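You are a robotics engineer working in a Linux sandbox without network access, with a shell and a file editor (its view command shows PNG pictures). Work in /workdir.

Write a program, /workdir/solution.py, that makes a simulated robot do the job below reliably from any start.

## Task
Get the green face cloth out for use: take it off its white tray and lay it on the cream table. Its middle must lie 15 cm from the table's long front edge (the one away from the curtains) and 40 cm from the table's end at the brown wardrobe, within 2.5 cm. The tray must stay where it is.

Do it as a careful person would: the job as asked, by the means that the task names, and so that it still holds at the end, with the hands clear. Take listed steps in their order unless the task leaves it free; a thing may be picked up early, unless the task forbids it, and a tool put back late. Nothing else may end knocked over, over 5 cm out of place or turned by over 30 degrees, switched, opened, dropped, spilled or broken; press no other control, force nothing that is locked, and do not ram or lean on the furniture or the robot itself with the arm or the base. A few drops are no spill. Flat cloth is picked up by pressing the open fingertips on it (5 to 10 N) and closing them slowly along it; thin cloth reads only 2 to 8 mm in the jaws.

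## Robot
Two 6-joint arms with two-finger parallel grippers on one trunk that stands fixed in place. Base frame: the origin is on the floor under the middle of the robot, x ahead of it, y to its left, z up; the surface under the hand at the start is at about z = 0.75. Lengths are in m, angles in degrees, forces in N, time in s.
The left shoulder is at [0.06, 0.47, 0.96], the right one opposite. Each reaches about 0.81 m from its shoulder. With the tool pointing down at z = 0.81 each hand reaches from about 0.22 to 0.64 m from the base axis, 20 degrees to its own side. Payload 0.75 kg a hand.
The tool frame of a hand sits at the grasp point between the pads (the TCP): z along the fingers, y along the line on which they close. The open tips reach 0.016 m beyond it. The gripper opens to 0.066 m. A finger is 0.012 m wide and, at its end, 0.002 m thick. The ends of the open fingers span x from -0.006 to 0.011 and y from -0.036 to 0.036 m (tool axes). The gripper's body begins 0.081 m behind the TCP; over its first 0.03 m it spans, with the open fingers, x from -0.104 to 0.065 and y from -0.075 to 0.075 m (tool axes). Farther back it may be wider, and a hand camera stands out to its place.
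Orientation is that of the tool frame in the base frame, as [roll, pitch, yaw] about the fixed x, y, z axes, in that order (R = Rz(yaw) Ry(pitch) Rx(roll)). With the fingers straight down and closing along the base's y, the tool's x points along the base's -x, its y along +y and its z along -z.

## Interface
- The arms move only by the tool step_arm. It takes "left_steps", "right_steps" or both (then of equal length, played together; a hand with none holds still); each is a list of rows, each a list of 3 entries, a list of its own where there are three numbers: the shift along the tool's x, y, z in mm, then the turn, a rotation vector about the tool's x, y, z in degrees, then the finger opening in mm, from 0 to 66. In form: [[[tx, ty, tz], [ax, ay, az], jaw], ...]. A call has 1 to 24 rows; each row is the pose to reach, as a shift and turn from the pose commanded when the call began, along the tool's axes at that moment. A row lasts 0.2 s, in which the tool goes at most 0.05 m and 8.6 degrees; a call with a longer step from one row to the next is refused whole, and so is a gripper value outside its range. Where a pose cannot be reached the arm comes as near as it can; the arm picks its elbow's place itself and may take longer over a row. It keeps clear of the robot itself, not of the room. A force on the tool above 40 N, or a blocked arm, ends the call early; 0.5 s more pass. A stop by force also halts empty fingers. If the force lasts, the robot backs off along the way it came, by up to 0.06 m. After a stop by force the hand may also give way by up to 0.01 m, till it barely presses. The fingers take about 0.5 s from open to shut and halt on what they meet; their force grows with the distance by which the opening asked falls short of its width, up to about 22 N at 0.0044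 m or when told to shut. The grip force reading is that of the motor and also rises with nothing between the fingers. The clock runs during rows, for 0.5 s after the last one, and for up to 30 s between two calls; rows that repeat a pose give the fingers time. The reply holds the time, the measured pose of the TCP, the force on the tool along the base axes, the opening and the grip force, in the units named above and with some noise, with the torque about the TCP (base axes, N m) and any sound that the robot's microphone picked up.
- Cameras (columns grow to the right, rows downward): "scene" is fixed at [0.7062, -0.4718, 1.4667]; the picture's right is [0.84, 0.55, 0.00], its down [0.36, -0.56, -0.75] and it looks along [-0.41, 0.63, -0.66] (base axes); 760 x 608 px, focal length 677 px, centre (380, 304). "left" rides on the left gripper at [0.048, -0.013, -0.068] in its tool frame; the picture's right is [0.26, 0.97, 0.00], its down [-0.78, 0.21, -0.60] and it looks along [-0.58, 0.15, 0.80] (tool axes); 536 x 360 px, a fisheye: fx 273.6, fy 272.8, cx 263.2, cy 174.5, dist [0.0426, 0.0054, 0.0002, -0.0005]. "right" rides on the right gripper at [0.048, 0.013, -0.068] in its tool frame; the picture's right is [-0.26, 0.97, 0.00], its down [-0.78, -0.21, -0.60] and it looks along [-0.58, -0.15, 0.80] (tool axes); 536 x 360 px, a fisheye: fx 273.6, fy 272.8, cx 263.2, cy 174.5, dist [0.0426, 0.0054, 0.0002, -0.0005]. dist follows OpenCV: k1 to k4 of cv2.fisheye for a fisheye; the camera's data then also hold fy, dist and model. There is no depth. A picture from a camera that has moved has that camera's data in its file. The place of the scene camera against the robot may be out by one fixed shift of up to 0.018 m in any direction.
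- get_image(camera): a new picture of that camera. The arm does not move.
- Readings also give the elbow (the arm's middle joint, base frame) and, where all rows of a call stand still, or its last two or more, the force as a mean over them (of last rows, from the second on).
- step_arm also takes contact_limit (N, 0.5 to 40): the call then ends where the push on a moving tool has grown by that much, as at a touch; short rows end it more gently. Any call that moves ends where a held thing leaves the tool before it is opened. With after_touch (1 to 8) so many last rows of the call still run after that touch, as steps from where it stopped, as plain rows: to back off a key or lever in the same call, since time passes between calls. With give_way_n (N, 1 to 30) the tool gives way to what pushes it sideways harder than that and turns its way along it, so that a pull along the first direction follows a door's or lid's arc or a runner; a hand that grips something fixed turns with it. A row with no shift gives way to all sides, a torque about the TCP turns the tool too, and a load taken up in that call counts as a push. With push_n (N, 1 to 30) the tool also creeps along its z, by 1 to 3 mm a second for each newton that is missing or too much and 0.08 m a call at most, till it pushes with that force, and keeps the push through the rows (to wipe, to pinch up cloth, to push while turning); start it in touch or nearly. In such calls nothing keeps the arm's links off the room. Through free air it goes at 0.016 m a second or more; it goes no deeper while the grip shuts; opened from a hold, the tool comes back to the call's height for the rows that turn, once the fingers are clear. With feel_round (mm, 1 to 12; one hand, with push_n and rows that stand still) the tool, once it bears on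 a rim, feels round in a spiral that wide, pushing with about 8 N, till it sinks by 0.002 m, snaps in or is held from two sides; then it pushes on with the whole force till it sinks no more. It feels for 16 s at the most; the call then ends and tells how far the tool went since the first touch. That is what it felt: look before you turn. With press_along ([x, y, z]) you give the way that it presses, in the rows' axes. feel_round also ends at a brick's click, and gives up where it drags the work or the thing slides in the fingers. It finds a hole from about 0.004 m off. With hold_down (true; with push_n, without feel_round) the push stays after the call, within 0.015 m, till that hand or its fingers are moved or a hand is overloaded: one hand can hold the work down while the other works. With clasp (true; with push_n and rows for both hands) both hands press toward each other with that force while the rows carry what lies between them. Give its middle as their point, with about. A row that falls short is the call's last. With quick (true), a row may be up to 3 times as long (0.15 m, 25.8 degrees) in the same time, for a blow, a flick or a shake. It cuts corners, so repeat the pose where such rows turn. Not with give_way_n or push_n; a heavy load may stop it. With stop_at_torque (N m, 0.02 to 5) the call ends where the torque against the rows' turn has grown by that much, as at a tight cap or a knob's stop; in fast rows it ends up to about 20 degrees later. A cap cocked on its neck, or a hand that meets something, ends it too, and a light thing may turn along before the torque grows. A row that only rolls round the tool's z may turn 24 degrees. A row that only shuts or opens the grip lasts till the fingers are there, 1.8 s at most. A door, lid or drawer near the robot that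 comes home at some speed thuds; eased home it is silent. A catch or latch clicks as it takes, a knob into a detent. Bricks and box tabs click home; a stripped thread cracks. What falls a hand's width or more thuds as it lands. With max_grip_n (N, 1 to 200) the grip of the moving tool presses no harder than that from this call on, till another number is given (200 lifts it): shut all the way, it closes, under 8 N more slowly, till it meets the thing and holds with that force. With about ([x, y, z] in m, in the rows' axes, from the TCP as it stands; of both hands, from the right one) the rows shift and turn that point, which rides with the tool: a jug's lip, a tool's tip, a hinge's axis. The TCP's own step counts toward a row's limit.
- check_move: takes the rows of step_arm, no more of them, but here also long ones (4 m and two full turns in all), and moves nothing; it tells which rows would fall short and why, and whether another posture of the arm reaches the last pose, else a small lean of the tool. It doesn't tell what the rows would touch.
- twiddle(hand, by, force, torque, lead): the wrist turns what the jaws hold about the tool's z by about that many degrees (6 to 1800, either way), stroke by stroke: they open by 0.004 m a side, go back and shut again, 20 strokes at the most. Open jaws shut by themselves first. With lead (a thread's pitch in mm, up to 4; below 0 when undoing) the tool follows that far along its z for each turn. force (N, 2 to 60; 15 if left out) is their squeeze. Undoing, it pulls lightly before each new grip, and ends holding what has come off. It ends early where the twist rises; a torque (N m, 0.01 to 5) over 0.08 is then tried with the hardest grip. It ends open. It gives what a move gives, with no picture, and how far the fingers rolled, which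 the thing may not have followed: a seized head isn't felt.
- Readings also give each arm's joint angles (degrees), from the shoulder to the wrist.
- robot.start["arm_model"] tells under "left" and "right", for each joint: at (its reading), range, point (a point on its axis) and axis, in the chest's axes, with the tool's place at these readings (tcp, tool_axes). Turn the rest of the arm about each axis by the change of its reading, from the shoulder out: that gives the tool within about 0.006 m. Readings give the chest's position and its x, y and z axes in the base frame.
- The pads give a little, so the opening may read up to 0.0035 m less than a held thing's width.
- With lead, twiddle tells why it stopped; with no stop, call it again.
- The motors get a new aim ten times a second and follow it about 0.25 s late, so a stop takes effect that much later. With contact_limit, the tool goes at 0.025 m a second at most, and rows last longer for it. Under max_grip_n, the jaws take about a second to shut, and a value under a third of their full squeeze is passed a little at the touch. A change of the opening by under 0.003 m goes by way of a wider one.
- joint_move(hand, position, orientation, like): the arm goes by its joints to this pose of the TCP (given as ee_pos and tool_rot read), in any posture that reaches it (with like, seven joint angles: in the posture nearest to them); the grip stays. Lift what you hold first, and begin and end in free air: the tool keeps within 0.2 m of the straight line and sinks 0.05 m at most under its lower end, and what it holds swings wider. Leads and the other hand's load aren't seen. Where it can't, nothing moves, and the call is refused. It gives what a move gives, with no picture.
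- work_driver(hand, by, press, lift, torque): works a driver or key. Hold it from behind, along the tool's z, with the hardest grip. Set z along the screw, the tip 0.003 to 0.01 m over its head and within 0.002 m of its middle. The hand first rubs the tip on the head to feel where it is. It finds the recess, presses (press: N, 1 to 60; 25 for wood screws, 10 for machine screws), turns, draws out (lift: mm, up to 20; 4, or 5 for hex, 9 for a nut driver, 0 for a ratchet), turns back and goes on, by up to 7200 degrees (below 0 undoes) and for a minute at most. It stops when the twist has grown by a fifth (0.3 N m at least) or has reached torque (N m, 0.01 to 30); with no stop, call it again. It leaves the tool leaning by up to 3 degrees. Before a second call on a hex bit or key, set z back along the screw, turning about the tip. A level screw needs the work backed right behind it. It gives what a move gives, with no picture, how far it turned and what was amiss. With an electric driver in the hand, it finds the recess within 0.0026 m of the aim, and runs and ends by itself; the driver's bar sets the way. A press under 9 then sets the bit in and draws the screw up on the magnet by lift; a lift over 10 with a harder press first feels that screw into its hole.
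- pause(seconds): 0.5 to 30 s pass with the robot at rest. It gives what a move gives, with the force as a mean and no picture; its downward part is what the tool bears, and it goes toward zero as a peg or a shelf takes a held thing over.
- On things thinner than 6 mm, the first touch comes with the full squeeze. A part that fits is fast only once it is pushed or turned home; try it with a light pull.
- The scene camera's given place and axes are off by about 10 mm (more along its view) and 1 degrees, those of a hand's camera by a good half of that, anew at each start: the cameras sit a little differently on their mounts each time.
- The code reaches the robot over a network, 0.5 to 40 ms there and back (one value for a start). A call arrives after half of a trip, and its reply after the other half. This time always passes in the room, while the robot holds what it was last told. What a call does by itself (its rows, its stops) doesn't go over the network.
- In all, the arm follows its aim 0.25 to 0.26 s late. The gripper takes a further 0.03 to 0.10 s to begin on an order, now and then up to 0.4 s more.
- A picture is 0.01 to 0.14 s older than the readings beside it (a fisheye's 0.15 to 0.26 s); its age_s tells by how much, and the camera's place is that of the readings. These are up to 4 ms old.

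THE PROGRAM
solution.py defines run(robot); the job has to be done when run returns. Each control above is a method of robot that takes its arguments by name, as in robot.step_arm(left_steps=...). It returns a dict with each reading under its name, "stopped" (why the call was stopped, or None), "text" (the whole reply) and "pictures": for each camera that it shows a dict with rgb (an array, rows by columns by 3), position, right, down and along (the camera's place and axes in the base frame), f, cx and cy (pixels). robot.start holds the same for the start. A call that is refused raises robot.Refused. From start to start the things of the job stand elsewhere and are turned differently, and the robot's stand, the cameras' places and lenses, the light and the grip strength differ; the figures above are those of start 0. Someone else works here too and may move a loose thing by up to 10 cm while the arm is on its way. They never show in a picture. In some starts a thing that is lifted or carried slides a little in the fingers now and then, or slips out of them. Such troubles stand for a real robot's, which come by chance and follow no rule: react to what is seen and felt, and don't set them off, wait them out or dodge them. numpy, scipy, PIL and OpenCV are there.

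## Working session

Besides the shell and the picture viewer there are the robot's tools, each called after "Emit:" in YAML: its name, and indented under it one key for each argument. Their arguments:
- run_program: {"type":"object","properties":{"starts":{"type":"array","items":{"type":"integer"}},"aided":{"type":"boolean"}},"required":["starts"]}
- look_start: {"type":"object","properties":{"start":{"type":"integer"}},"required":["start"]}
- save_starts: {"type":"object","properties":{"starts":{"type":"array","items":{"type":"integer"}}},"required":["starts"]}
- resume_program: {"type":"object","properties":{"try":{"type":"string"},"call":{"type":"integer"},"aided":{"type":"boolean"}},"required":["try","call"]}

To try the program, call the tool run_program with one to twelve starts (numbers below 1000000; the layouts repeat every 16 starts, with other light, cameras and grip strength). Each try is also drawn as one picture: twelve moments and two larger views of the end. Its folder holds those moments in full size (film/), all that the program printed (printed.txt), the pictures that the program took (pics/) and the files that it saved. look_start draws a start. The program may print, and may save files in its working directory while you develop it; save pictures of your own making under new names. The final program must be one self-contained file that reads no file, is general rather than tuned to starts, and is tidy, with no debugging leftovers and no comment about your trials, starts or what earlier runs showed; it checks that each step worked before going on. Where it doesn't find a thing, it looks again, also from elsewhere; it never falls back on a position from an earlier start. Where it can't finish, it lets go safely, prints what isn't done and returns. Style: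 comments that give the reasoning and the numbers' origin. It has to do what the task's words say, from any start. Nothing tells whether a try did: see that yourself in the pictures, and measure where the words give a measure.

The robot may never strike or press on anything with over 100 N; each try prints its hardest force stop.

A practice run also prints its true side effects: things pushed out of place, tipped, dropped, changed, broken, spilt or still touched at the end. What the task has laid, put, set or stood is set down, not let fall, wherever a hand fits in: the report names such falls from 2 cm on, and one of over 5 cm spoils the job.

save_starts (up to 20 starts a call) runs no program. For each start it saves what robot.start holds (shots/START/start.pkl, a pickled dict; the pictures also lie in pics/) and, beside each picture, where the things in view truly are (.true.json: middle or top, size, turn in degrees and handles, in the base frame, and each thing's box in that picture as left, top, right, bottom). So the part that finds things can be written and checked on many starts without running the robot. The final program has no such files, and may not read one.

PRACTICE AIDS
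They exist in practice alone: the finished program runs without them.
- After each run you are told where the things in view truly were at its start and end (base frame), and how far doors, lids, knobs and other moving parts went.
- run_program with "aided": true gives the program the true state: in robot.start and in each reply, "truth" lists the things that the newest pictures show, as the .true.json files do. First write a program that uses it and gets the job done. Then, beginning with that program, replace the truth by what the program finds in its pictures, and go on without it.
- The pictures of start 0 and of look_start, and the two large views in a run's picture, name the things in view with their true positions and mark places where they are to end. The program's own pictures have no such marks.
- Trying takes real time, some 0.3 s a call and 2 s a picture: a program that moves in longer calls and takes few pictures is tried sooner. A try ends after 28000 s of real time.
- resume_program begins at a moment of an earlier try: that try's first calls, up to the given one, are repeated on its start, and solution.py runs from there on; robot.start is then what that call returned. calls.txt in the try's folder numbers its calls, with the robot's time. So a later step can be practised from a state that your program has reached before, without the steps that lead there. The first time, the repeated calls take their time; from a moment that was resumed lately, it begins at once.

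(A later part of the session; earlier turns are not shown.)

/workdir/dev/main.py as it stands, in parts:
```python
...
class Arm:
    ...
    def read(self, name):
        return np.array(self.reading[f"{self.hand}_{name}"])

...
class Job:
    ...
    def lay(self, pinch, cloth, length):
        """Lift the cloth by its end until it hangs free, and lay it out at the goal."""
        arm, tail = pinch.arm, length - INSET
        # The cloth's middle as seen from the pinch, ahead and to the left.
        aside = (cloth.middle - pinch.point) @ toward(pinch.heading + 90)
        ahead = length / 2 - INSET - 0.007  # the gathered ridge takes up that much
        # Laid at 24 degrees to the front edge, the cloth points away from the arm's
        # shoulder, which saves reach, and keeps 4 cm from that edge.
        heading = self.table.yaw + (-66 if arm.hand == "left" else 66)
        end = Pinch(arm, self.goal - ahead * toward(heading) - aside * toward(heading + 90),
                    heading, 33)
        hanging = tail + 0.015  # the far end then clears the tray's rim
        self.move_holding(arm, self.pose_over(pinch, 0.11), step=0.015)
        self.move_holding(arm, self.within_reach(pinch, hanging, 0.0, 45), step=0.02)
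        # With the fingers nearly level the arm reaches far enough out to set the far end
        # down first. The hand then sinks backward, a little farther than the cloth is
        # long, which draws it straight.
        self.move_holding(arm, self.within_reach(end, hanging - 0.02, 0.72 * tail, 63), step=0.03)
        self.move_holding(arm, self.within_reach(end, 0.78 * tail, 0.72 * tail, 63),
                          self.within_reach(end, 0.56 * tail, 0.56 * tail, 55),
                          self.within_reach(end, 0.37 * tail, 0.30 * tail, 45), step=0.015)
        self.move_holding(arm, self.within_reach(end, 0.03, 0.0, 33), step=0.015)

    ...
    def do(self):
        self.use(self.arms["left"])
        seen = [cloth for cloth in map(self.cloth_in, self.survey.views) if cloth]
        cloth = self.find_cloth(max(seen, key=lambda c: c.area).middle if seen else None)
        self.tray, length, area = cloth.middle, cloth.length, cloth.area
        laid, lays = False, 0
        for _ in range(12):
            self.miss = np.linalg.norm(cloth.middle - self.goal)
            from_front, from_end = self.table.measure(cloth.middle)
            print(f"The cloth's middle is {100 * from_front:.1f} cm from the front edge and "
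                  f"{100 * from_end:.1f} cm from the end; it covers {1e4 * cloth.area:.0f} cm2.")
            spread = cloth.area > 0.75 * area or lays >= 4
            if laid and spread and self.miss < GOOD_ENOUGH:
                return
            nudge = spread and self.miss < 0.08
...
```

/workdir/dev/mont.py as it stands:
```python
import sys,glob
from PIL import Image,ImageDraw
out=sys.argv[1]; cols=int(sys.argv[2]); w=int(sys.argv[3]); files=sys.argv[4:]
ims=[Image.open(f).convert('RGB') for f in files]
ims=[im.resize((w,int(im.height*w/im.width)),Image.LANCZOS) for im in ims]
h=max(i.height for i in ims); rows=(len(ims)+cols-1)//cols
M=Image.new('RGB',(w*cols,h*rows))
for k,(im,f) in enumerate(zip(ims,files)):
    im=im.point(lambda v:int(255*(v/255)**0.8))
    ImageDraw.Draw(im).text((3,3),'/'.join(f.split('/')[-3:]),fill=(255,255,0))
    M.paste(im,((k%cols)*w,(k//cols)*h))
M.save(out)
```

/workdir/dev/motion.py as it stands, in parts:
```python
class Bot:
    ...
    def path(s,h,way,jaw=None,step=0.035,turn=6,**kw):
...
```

```bash
cd /workdir; grep -c "out of reach" runs/010_start*/log.txt; sed -n '/^32 /,$p' runs/010_start27/log.txt | cut -c1-200; sed -n '/^34 /,/^41 /p' runs/010_start18/log.txt | cut -c1-200
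```

```text
runs/010_start18/log.txt:0
runs/010_start21/log.txt:0
runs/010_start27/log.txt:0
32 t=37.0 left n=4 jaw=56  pos=[0.576, 0.194, 0.799] gap=0.0562 grip=0.1 j=[-33, 36, 63] stop=None cloth=[[0.674, 0.193, 0.764]]
33 t=40.4 left n=14 jaw=56.0 P pos=[0.58, 0.192, 0.777] gap=0.0559 grip=0.0 j=[-37, 33, 67] stop=None cloth=[[0.675, 0.191, 0.763]]
34 t=45.1 left n=13 jaw=0.0 P pos=[0.583, 0.19, 0.777] gap=0.0122 grip=31.5 j=[-38, 32, 68] stop=None cloth=[[0.675, 0.188, 0.764]]
35 t=46.8 left n=6 jaw=0.0  pos=[0.571, 0.198, 0.814] gap=0.0117 grip=30.4 j=[-29, 41, 58] stop=None cloth=[[0.658, 0.19, 0.776]]
36 t=49.3 left n=10 jaw=0.0  pos=[0.58, 0.191, 0.997] gap=0.0117 grip=29.7 j=[-36, 50, 59] stop=None cloth=[[0.615, 0.182, 0.919]]
37 t=52.6 left n=14 jaw=0.0  pos=[0.367, -0.165, 0.997] gap=0.0115 grip=29.1 j=[-10, 16, 12] stop=None cloth=[[0.369, -0.209, 0.923]]
38 t=56.5 left n=16 jaw=0.0  pos=[0.329, -0.084, 0.809] gap=0.0115 grip=28.5 j=[12, 17, -11] stop=None cloth=[[0.359, -0.146, 0.776]]
39 t=58.2 left n=6 jaw=0.0  pos=[0.301, -0.019, 0.78] gap=0.0115 grip=28.7 j=[8, 17, -6] stop=None cloth=[[0.338, -0.108, 0.76]]
40 t=64.3 left n=3 jaw=56.0  pos=[0.3, -0.018, 0.78] gap=0.0555 grip=0.1 j=[9, 17, -7] stop=None cloth=[[0.339, -0.107, 0.757]]
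41 t=65.8 left n=5 jaw=56.0  pos=[0.292, -0.0, 0.861] gap=0.0555 grip=0.0 j=[6, 26, -4] stop=None cloth=[[0.338, -0.107, 0.757]]
42 t=66.7 left n=1 jaw=66.0  pos=[0.29, 0.001, 0.861] gap=0.065 grip=0.1 j=[6, 26, -4] stop=None cloth=[[0.338, -0.107, 0.757]]
43 t=68.6 left n=6 jaw=66.0  pos=[0.231, 0.128, 1.012] gap=0.065 grip=0.1 j=[3, 84, 1] stop=None cloth=[[0.338, -0.107, 0.757]]
44 t=69.3 left n=1 jaw=66.0  pos=[0.231, 0.128, 1.013] gap=0.065 grip=0.1 j=[3, 84, 1] stop=None cloth=[[0.338, -0.107, 0.757]]
45 image {'camera': 'left'} cloth=[[0.338, -0.107, 0.757]]
34 t=43.8 left n=13 jaw=0.0 P pos=[0.59, 0.137, 0.78] gap=0.0122 grip=28.5 j=[-34, 38, 64] stop=None cloth=[[0.675, 0.139, 0.764]]
35 t=45.3 left n=5 jaw=0.0  pos=[0.577, 0.145, 0.81] gap=0.0119 grip=27.4 j=[-28, 46, 56] stop=None cloth=[[0.659, 0.141, 0.773]]
36 t=47.8 left n=10 jaw=0.0  pos=[0.587, 0.139, 0.993] gap=0.0119 grip=26.8 j=[-36, 54, 58] stop=None cloth=[[0.623, 0.136, 0.917]]
37 t=51.2 left n=14 jaw=0.0  pos=[0.369, -0.207, 0.999] gap=0.0114 grip=26.1 j=[-7, 20, 6] stop=None cloth=[[0.381, -0.247, 0.929]]
38 t=54.9 left n=16 jaw=0.0  pos=[0.331, -0.134, 0.802] gap=0.0114 grip=25.3 j=[0, 17, 1] stop=None cloth=[[0.354, -0.21, 0.77]]
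39 t=56.7 left n=6 jaw=0.0  pos=[0.305, -0.074, 0.781] gap=0.0113 grip=25.2 j=[0, 18, 1] stop=None cloth=[[0.336, -0.157, 0.761]]
40 t=57.8 left n=3 jaw=56.0  pos=[0.304, -0.072, 0.78] gap=0.056 grip=0.2 j=[0, 18, 1] stop=None cloth=[[0.337, -0.156, 0.758]]
41 t=59.3 left n=5 jaw=56.0  pos=[0.296, -0.053, 0.864] gap=0.0561 grip=0.0 j=[0, 26, 1] stop=None cloth=[[0.337, -0.155, 0.758]]
```

```bash
cd /workdir/dev; sed -i 's|        ahead = length / 2 - INSET - 0.007  # the gathered ridge takes up that much|        ahead = length / 2 - INSET|' main.py; cat > drop.py <<'E'

_PH = [(2, 0.5), (2, 1.0), (3, 0.3), (3, 0.6), (3, 1.0), (4, 0.4)]
def HOOK(px, kw):
    rows = kw.get('left_steps')
    if not hasattr(px, 'held'):
        px.held = 0; px.done = False
        px.phase = _PH[PICK(px) % len(_PH)]
    if rows and not px.done and rows[-1][2] == 0 and 'push_n' not in kw:
        px.held += 1
        if px.held == px.phase[0]:
            k = max(1, int(len(rows) * px.phase[1])); px.done = True
            print('DROP', px.phase)
            last = rows[k - 1]
            kw = dict(kw, left_steps=rows[:k] + [[last[0], last[1], j] for j in (30, 30, 0, 0, 0)])
    return kw
def PICK(px):
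    import os
    n = int(open('/workdir/dev/counter').read()) if os.path.exists('/workdir/dev/counter') else None
    if n is None:
        return int(px.start['left_ee_pos'][0] * 1e4)
    try: open('/workdir/dev/counter', 'w').write(str(n + 1))
    except Exception: return int(px.start['left_ee_pos'][0] * 1e4)
    return n
E
echo 0 > counter; sed 's/for _ in range(12):/for _ in range(5):/' main.py | cat - wrap.py drop.py > ../solution.py; python3 - <<'E'
import pickle
for s in range(16):
    print(s,int(pickle.load(open(f'/workdir/shots/{s}/start.pkl','rb'))['left_ee_pos'][0]*1e4)%6,end='; ')
E
```

```text
0 4; 1 2; 2 3; 3 2; 4 1; 5 3; 6 0; 7 4; 8 1; 9 2; 10 4; 11 1; 12 3; 13 2; 14 3; 15 4; 
```

Emit:
run_program:
  starts: [0,1,2,3,5,7]
  aided: true

```text
start 0: the program ran to its end; ended at 102 s after 66 calls; force stops 0; side effects: none; picture: runs/011_start0/film.png
truly, at the start (base frame, m): face cloth middle [0.674, 0.142, 0.764]; table front strip top [0.32, -0.416, 0.75], turned -90.0 degrees; kettle lid middle [0.741, -0.153, 0.925], turned -13.0 degrees; right wardrobe door middle [0.444, 0.49, 1.231], turned to 0.0 degrees (shut 0.0, open 86.0); bottle cap middle [0.724, -0.388, 0.955], turned 162.0 degrees; steel kettle middle [0.766, -0.158, 0.852], turned -13.0 degrees; kettle base middle [0.739, -0.152, 0.761], turned -13.0 degrees; water bottle middle [0.724, -0.388, 0.854], turned 162.0 degrees
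truly, at the end (base frame, m): face cloth middle [0.342, -0.151, 0.757]; table front strip top [0.32, -0.416, 0.75], turned -90.0 degrees
truly, parts that move: right wardrobe door turns from 0 (shut) to 86 (open) degrees: 0 at the start, 0 to 0 on the way, 0 at the end; kettle switch turns from 0 (shut) to 14 (open) degrees: 0 at the start, 0 to 0 on the way, 0 at the end
The cloth's middle is 48.1 cm from the front edge and 10.7 cm from the end; it covers 319 cm2.
The cloth's middle is 14.2 cm from the front edge and 39.0 cm from the end; it covers 303 cm2.
The cloth's middle is 14.8 cm from the front edge and 39.7 cm from the end; it covers 307 cm2.
Done: the cloth lies 0.4 cm from its place, the hands are clear.

start 1: the program ran to its end; ended at 67 s after 46 calls; force stops 0; side effects: none; picture: runs/011_start1/film.png
truly, at the start (base frame, m): face cloth middle [0.674, 0.142, 0.764]; table front strip top [0.32, -0.416, 0.75], turned -90.0 degrees; kettle lid middle [0.741, -0.153, 0.925], turned -13.0 degrees; steel kettle middle [0.766, -0.158, 0.852], turned -13.0 degrees; kettle base middle [0.739, -0.152, 0.761], turned -13.0 degrees; right wardrobe door middle [0.444, 0.49, 1.231], turned to 0.0 degrees (shut 0.0, open 86.0); white tray middle [0.676, 0.129, 0.758], turned -88.0 degrees; kettle switch middle [0.83, -0.173, 0.943], turned to 0.0 degrees (shut 0.0, open 14.0)
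truly, at the end (base frame, m): face cloth middle [0.337, -0.146, 0.757]; table front strip top [0.32, -0.416, 0.75], turned -90.0 degrees
truly, parts that move: right wardrobe door turns from 0 (shut) to 86 (open) degrees: 0 at the start, 0 to 0 on the way, 0 at the end; kettle switch turns from 0 (shut) to 14 (open) degrees: 0 at the start, 0 to 0 on the way, 0 at the end
The cloth's middle is 48.1 cm from the front edge and 10.6 cm from the end; it covers 312 cm2.
The cloth's middle is 14.6 cm from the front edge and 39.6 cm from the end; it covers 306 cm2.
Done: the cloth lies 0.6 cm from its place, the hands are clear.

start 2: the program ran to its end; ended at 72 s after 45 calls; force stops 0; side effects: none; picture: runs/011_start2/film.png
truly, at the start (base frame, m): face cloth middle [0.674, 0.143, 0.764]; table front strip top [0.32, -0.416, 0.75], turned -90.0 degrees; white tray middle [0.676, 0.129, 0.758], turned -87.0 degrees; right wardrobe door middle [0.444, 0.49, 1.231], turned to 0.0 degrees (shut 0.0, open 86.0); kettle lid middle [0.741, -0.153, 0.925], turned -13.0 degrees
truly, at the end (base frame, m): face cloth middle [0.341, -0.15, 0.759]; table front strip top [0.32, -0.416, 0.75], turned -90.0 degrees
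truly, parts that move: right wardrobe door turns from 0 (shut) to 86 (open) degrees: 0 at the start, 0 to 0 on the way, 0 at the end; kettle switch turns from 0 (shut) to 14 (open) degrees: 0 at the start, 0 to 0 on the way, 0 at the end
The cloth's middle is 47.9 cm from the front edge and 10.5 cm from the end; it covers 303 cm2.
The cloth's middle is 14.9 cm from the front edge and 40.0 cm from the end; it covers 309 cm2.
Done: the cloth lies 0.1 cm from its place, the hands are clear.

start 3: the program ran to its end; ended at 70 s after 46 calls; force stops 0; side effects: none; picture: runs/011_start3/film.png
truly, at the start (base frame, m): face cloth middle [0.674, 0.143, 0.764]; table front strip top [0.32, -0.416, 0.75], turned -90.0 degrees; kettle lid middle [0.741, -0.153, 0.925], turned -13.0 degrees; right wardrobe door middle [0.444, 0.49, 1.231], turned to 0.0 degrees (shut 0.0, open 86.0); steel kettle middle [0.766, -0.158, 0.852], turned -13.0 degrees; white tray middle [0.676, 0.129, 0.758], turned -87.0 degrees; kettle base middle [0.739, -0.152, 0.761], turned -13.0 degrees; kettle switch middle [0.83, -0.173, 0.943], turned to 0.0 degrees (shut 0.0, open 14.0)
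truly, at the end (base frame, m): face cloth middle [0.339, -0.14, 0.757]; table front strip top [0.32, -0.416, 0.75], turned -90.0 degrees
truly, parts that move: right wardrobe door turns from 0 (shut) to 86 (open) degrees: 0 at the start, 0 to 0 on the way, 0 at the end; kettle switch turns from 0 (shut) to 14 (open) degrees: 0 at the start, 0 to 0 on the way, 0 at the end
The cloth's middle is 48.1 cm from the front edge and 10.7 cm from the end; it covers 311 cm2.
The cloth's middle is 14.8 cm from the front edge and 39.1 cm from the end; it covers 307 cm2.
Done: the cloth lies 0.9 cm from its place, the hands are clear.

start 5: the program ran to its end; ended at 63 s after 46 calls; force stops 0; side effects: none; picture: runs/011_start5/film.png
truly, at the start (base frame, m): face cloth middle [0.674, 0.192, 0.764]; table front strip top [0.32, -0.366, 0.75], turned -90.0 degrees; kettle lid middle [0.741, -0.103, 0.925], turned -13.0 degrees; right wardrobe door middle [0.444, 0.54, 1.231], turned to 0.0 degrees (shut 0.0, open 86.0); bottle cap middle [0.724, -0.35, 0.955], turned 162.0 degrees; steel kettle middle [0.766, -0.108, 0.852], turned -13.0 degrees
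truly, at the end (base frame, m): face cloth middle [0.329, -0.094, 0.757]; table front strip top [0.32, -0.366, 0.75], turned -90.0 degrees; mug middle [0.515, -0.6, 0.797], turned -125.0 degrees
truly, parts that move: right wardrobe door turns from 0 (shut) to 86 (open) degrees: 0 at the start, 0 to 0 on the way, 0 at the end; kettle switch turns from 0 (shut) to 14 (open) degrees: 0 at the start, 0 to 0 on the way, 0 at the end
The cloth's middle is 48.2 cm from the front edge and 10.6 cm from the end; it covers 315 cm2.
The cloth's middle is 14.1 cm from the front edge and 39.8 cm from the end; it covers 314 cm2.
Done: the cloth lies 1.0 cm from its place, the hands are clear.

start 7: the program ran to its end; ended at 65 s after 45 calls; force stops 0; side effects: none; picture: runs/011_start7/film.png
truly, at the start (base frame, m): face cloth middle [0.674, 0.142, 0.764]; table front strip top [0.32, -0.416, 0.75], turned -90.0 degrees; kettle lid middle [0.741, -0.153, 0.925], turned -13.0 degrees; right wardrobe door middle [0.444, 0.49, 1.231], turned to 0.0 degrees (shut 0.0, open 86.0); steel kettle middle [0.766, -0.158, 0.852], turned -13.0 degrees
truly, at the end (base frame, m): face cloth middle [0.339, -0.147, 0.758]; table front strip top [0.32, -0.416, 0.75], turned -90.0 degrees
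truly, parts that move: right wardrobe door turns from 0 (shut) to 86 (open) degrees: 0 at the start, 0 to 0 on the way, 0 at the end; kettle switch turns from 0 (shut) to 14 (open) degrees: 0 at the start, 0 to 0 on the way, 0 at the end
The cloth's middle is 48.0 cm from the front edge and 10.5 cm from the end; it covers 301 cm2.
The cloth's middle is 14.8 cm from the front edge and 39.7 cm from the end; it covers 300 cm2.
Done: the cloth lies 0.4 cm from its place, the hands are clear.
```

```bash
cd /workdir/dev; ls ../runs | tail -8; cat counter; grep -c DROP ../runs/011_start*/printed.txt; rm counter; cat > drop.py <<'E'

_PH = [(2, 0.5), (2, 1.0), (3, 0.3), (3, 0.6), (3, 1.0), (4, 0.4)]
_ST = {'held': 0, 'done': False}
def HOOK(px, kw):
    rows = kw.get('left_steps')
    phase = _PH[int(px.start['left_ee_pos'][0] * 1e4) % len(_PH)]
    if rows and not _ST['done'] and rows[-1][2] == 0 and 'push_n' not in kw:
        _ST['held'] += 1
        if _ST['held'] == phase[0]:
            k = max(1, int(len(rows) * phase[1])); _ST['done'] = True
            print('DROP', phase)
            last = rows[k - 1]
            kw = dict(kw, left_steps=rows[:k] + [[last[0], last[1], j] for j in (30, 30, 0, 0, 0)])
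    return kw
E
sed 's/for _ in range(12):/for _ in range(5):/' main.py | cat - wrap.py drop.py > ../solution.py; python3 -m py_compile ../solution.py && echo ok
```

```text
010_start21
010_start27
011_start0
011_start1
011_start2
011_start3
011_start5
011_start7
0
../runs/011_start0/printed.txt:0
../runs/011_start1/printed.txt:0
../runs/011_start2/printed.txt:0
../runs/011_start3/printed.txt:0
../runs/011_start5/printed.txt:0
../runs/011_start7/printed.txt:0
ok
```

Emit:
run_program:
  starts: [0,1,2,4,6]
  aided: true

```text
start 0: the program ran to its end; ended at 142 s after 96 calls; force stops 0; side effects: none; picture: runs/012_start0/film.png
truly, at the start (base frame, m): face cloth middle [0.674, 0.142, 0.764]; table front strip top [0.32, -0.416, 0.75], turned -90.0 degrees; kettle lid middle [0.741, -0.153, 0.925], turned -13.0 degrees; right wardrobe door middle [0.444, 0.49, 1.231], turned to 0.0 degrees (shut 0.0, open 86.0); bottle cap middle [0.724, -0.388, 0.955], turned 162.0 degrees; steel kettle middle [0.766, -0.158, 0.852], turned -13.0 degrees; kettle base middle [0.739, -0.152, 0.761], turned -13.0 degrees; water bottle middle [0.724, -0.388, 0.854], turned 162.0 degrees
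truly, at the end (base frame, m): face cloth middle [0.343, -0.149, 0.758]; table front strip top [0.32, -0.416, 0.75], turned -90.0 degrees; right wardrobe door middle [0.444, 0.49, 1.231], turned to 0.0 degrees (shut 0.0, open 86.0)
truly, parts that move: right wardrobe door turns from 0 (shut) to 86 (open) degrees: 0 at the start, 0 to 0 on the way, 0 at the end; kettle switch turns from 0 (shut) to 14 (open) degrees: 0 at the start, 0 to 0 on the way, 0 at the end
The cloth's middle is 48.1 cm from the front edge and 10.7 cm from the end; it covers 320 cm2.
DROP (3, 1.0)
The move ended early: the jaws are empty
The cloth's middle is 19.7 cm from the front edge and 50.4 cm from the end; it covers 187 cm2.
The cloth's middle is 13.7 cm from the front edge and 41.3 cm from the end; it covers 300 cm2.
The cloth's middle is 15.2 cm from the front edge and 39.6 cm from the end; it covers 302 cm2.
Done: the cloth lies 0.4 cm from its place, the hands are clear.

start 1: the program ran to its end; ended at 192 s after 124 calls; force stops 0; side effects: none; picture: runs/012_start1/film.png
truly, at the start (base frame, m): face cloth middle [0.674, 0.142, 0.764]; table front strip top [0.32, -0.416, 0.75], turned -90.0 degrees; kettle lid middle [0.741, -0.153, 0.925], turned -13.0 degrees; steel kettle middle [0.766, -0.158, 0.852], turned -13.0 degrees; kettle base middle [0.739, -0.152, 0.761], turned -13.0 degrees; right wardrobe door middle [0.444, 0.49, 1.231], turned to 0.0 degrees (shut 0.0, open 86.0); white tray middle [0.676, 0.129, 0.758], turned -88.0 degrees; kettle switch middle [0.83, -0.173, 0.943], turned to 0.0 degrees (shut 0.0, open 14.0)
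truly, at the end (base frame, m): face cloth middle [0.322, -0.122, 0.766]; table front strip top [0.32, -0.416, 0.75], turned -90.0 degrees
truly, parts that move: right wardrobe door turns from 0 (shut) to 86 (open) degrees: 0 at the start, 0 to 0 on the way, 0 at the end; kettle switch turns from 0 (shut) to 14 (open) degrees: 0 at the start, 0 to 0 on the way, 0 at the end
The cloth's middle is 48.1 cm from the front edge and 10.6 cm from the end; it covers 312 cm2.
DROP (3, 0.3)
The move ended early: the jaws are empty
The cloth's middle is 38.2 cm from the front edge and 24.3 cm from the end; it covers 194 cm2.
The cloth's middle is 14.0 cm from the front edge and 34.8 cm from the end; it covers 188 cm2.
The cloth's middle is 13.4 cm from the front edge and 36.1 cm from the end; it covers 194 cm2.
The cloth's middle is 13.3 cm from the front edge and 35.5 cm from the end; it covers 194 cm2.
Not done: the cloth could not be brought to its place.

start 2: the program ran to its end; ended at 158 s after 102 calls; force stops 0; side effects: none; picture: runs/012_start2/film.png
truly, at the start (base frame, m): face cloth middle [0.674, 0.143, 0.764]; table front strip top [0.32, -0.416, 0.75], turned -90.0 degrees; white tray middle [0.676, 0.129, 0.758], turned -87.0 degrees; right wardrobe door middle [0.444, 0.49, 1.231], turned to 0.0 degrees (shut 0.0, open 86.0); kettle lid middle [0.741, -0.153, 0.925], turned -13.0 degrees
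truly, at the end (base frame, m): face cloth middle [0.343, -0.148, 0.758]; table front strip top [0.32, -0.416, 0.75], turned -90.0 degrees
truly, parts that move: right wardrobe door turns from 0 (shut) to 86 (open) degrees: 0 at the start, 0 to 0 on the way, 0 at the end; kettle switch turns from 0 (shut) to 14 (open) degrees: 0 at the start, 0 to 0 on the way, 0 at the end
The cloth's middle is 47.8 cm from the front edge and 10.4 cm from the end; it covers 302 cm2.
DROP (3, 0.6)
The move ended early: the jaws are empty
The cloth's middle is 29.8 cm from the front edge and 34.3 cm from the end; it covers 186 cm2.
The cloth's middle is 13.4 cm from the front edge and 35.4 cm from the end; it covers 183 cm2.
The cloth's middle is 15.4 cm from the front edge and 37.9 cm from the end; it covers 302 cm2.
The cloth's middle is 15.0 cm from the front edge and 39.5 cm from the end; it covers 302 cm2.
Done: the cloth lies 0.5 cm from its place, the hands are clear.

start 4: the program ran to its end; ended at 113 s after 77 calls; force stops 0; side effects: none; picture: runs/012_start4/film.png
truly, at the start (base frame, m): face cloth middle [0.674, 0.142, 0.764]; table front strip top [0.32, -0.416, 0.75], turned -90.0 degrees
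truly, at the end (base frame, m): face cloth middle [0.338, -0.143, 0.757]; table front strip top [0.32, -0.416, 0.75], turned -90.0 degrees
truly, parts that move: right wardrobe door turns from 0 (shut) to 86 (open) degrees: 0 at the start, 0 to 0 on the way, 0 at the end; kettle switch turns from 0 (shut) to 14 (open) degrees: 0 at the start, 0 to 0 on the way, 0 at the end
The cloth's middle is 48.1 cm from the front edge and 10.6 cm from the end; it covers 313 cm2.
DROP (2, 1.0)
The move ended early: the jaws are empty
The cloth's middle is 43.4 cm from the front edge and 11.0 cm from the end; it covers 196 cm2.
The move ended early: stopped in row 7 (left hand): the held thing left the tool; the commanded pose is now the measured one
The cloth's middle is 43.6 cm from the front edge and 11.3 cm from the end; it covers 194 cm2.
The cloth's middle is 14.7 cm from the front edge and 39.5 cm from the end; it covers 309 cm2.
Done: the cloth lies 0.6 cm from its place, the hands are clear.

start 6: the program ran to its end; ended at 131 s after 82 calls; force stops 0; side effects: none; picture: runs/012_start6/film.png
truly, at the start (base frame, m): face cloth middle [0.674, 0.143, 0.764]; table front strip top [0.32, -0.416, 0.75], turned -90.0 degrees; bottle cap middle [0.544, -0.439, 0.955], turned 162.0 degrees; kettle lid middle [0.741, -0.153, 0.925], turned -13.0 degrees; water bottle middle [0.544, -0.439, 0.854], turned 162.0 degrees; steel kettle middle [0.766, -0.158, 0.852], turned -13.0 degrees; right wardrobe door middle [0.444, 0.49, 1.231], turned to 0.0 degrees (shut 0.0, open 86.0); kettle base middle [0.739, -0.152, 0.761], turned -13.0 degrees; kettle switch middle [0.83, -0.173, 0.943], turned to 0.0 degrees (shut 0.0, open 14.0); white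 tray middle [0.676, 0.129, 0.758], turned -87.0 degrees
truly, at the end (base frame, m): face cloth middle [0.343, -0.152, 0.757]; table front strip top [0.32, -0.416, 0.75], turned -90.0 degrees; bottle cap middle [0.544, -0.439, 0.955], turned 162.0 degrees; water bottle middle [0.544, -0.439, 0.854], turned 162.0 degrees
truly, parts that move: right wardrobe door turns from 0 (shut) to 86 (open) degrees: 0 at the start, 0 to 0 on the way, 0 at the end; kettle switch turns from 0 (shut) to 14 (open) degrees: 0 at the start, 0 to 0 on the way, 0 at the end
The cloth's middle is 48.0 cm from the front edge and 10.7 cm from the end; it covers 310 cm2.
DROP (2, 0.5)
The move ended early: the jaws are empty
The cloth's middle is 43.2 cm from the front edge and 10.9 cm from the end; it covers 237 cm2.
The cloth's middle is 14.2 cm from the front edge and 38.8 cm from the end; it covers 297 cm2.
The cloth's middle is 15.1 cm from the front edge and 40.1 cm from the end; it covers 297 cm2.
Done: the cloth lies 0.1 cm from its place, the hands are clear.
```

```bash
cd /workdir; for s in 1 4; do echo == $s; sed -n '/^33 /,$p' runs/012_start$s/log.txt | grep -E " P |reach|stop=s" | cut -c1-170; done; ls runs/012_start1/pics/*_left.png | xargs -n1 basename | tr '\n' ' '; echo; ls runs/012_start4/pics/*_left.png | xargs -n1 basename | tr '\n' ' '; A=($(ls runs/012_start1/pics/*_left.png)); B=($(ls runs/012_start4/pics/*_left.png)); python3 dev/mont.py pics/m.png 4 440 ${A[@]:11:12} ${B[@]:11:4}
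```

```text
== 1
34 t=39.1 left n=14 jaw=56.0 P pos=[0.571, 0.137, 0.78] gap=0.0559 grip=0.0 j=[-35, 34, 65] stop=None cloth=[[0.675, 0.141, 0.763]]
35 t=48.2 left n=13 jaw=0.0 P pos=[0.575, 0.135, 0.78] gap=0.0125 grip=30.6 j=[-36, 33, 66] stop=None cloth=[[0.675, 0.138, 0.764]]
51 t=71.2 left n=14 jaw=56.0 P pos=[0.518, 0.019, 0.781] gap=0.0554 grip=0.1 j=[-31, 40, 60] stop=None cloth=[[0.563, 0.013, 0.772]]
52 t=75.5 left n=13 jaw=0.0 P pos=[0.52, 0.016, 0.778] gap=0.0162 grip=31.7 j=[-32, 40, 61] stop=None cloth=[[0.565, 0.015, 0.772]]
71 t=103.6 left n=14 jaw=56.0 P pos=[0.3, -0.054, 0.778] gap=0.0559 grip=0.0 j=[-29, 16, 42] stop=None cloth=[[0.331, -0.098, 0.768]]
72 t=107.8 left n=13 jaw=0.0 P pos=[0.301, -0.056, 0.778] gap=0.0132 grip=31.2 j=[-31, 15, 43] stop=None cloth=[[0.333, -0.098, 0.768]]
91 t=135.3 left n=14 jaw=56.0 P pos=[0.308, -0.059, 0.779] gap=0.0561 grip=0.1 j=[-2, 13, 4] stop=None cloth=[[0.324, -0.111, 0.767]]
92 t=139.4 left n=13 jaw=0.0 P pos=[0.308, -0.063, 0.778] gap=0.0148 grip=32.9 j=[-2, 12, 4] stop=None cloth=[[0.325, -0.112, 0.768]]
111 t=172.6 left n=14 jaw=56.0 P pos=[0.325, -0.119, 0.79] gap=0.0559 grip=0.0 j=[-1, 25, 4] stop=None cloth=[[0.326, -0.111, 0.765]]
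112 t=176.7 left n=13 jaw=0.0 P pos=[0.325, -0.122, 0.789] gap=0.0206 grip=32.1 j=[-2, 24, 4] stop=None cloth=[[0.324, -0.115, 0.766]]
== 4
33 t=39.7 left n=14 jaw=56.0 P pos=[0.577, 0.137, 0.781] gap=0.0558 grip=0.1 j=[-35, 35, 61] stop=None cloth=[[0.675, 0.141, 0.763]]
34 t=45.6 left n=13 jaw=0.0 P pos=[0.58, 0.136, 0.78] gap=0.0123 grip=31.8 j=[-36, 34, 62] stop=None cloth=[[0.675, 0.139, 0.763]]
49 t=66.7 left n=14 jaw=56.0 P pos=[0.576, 0.134, 0.782] gap=0.0561 grip=0.0 j=[-35, 40, 65] stop=None cloth=[[0.618, 0.135, 0.775]]
50 t=70.2 left n=13 jaw=0.0 P pos=[0.578, 0.131, 0.781] gap=0.0235 grip=0.7 j=[-36, 39, 66] stop=stopped in row 7 (left hand): the held thing left the tool; the commanded
65 t=88.3 left n=14 jaw=56.0 P pos=[0.577, 0.126, 0.78] gap=0.0561 grip=0.1 j=[-36, 46, 71] stop=None cloth=[[0.623, 0.133, 0.774]]
66 t=94.0 left n=13 jaw=0.0 P pos=[0.58, 0.124, 0.78] gap=0.0127 grip=21.2 j=[-37, 45, 72] stop=None cloth=[[0.624, 0.131, 0.774]]
000_left.png 006_left.png 010_left.png 013_left.png 017_left.png 020_left.png 024_left.png 027_left.png 031_left.png 034_left.png 038_left.png 052_left.png 055_left.png 059_left.png 078_left.png 081_left.png 085_left.png 102_left.png 106_left.png 109_left.png 126_left.png 129_left.png 133_left.png 150_left.png 
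000_left.png 005_left.png 008_left.png 012_left.png 015_left.png 019_left.png 022_left.png 026_left.png 030_left.png 033_left.png 037_left.png 051_left.png 054_left.png 058_left.png 070_left.png 074_left.png 077_left.png 096_left.png 
```

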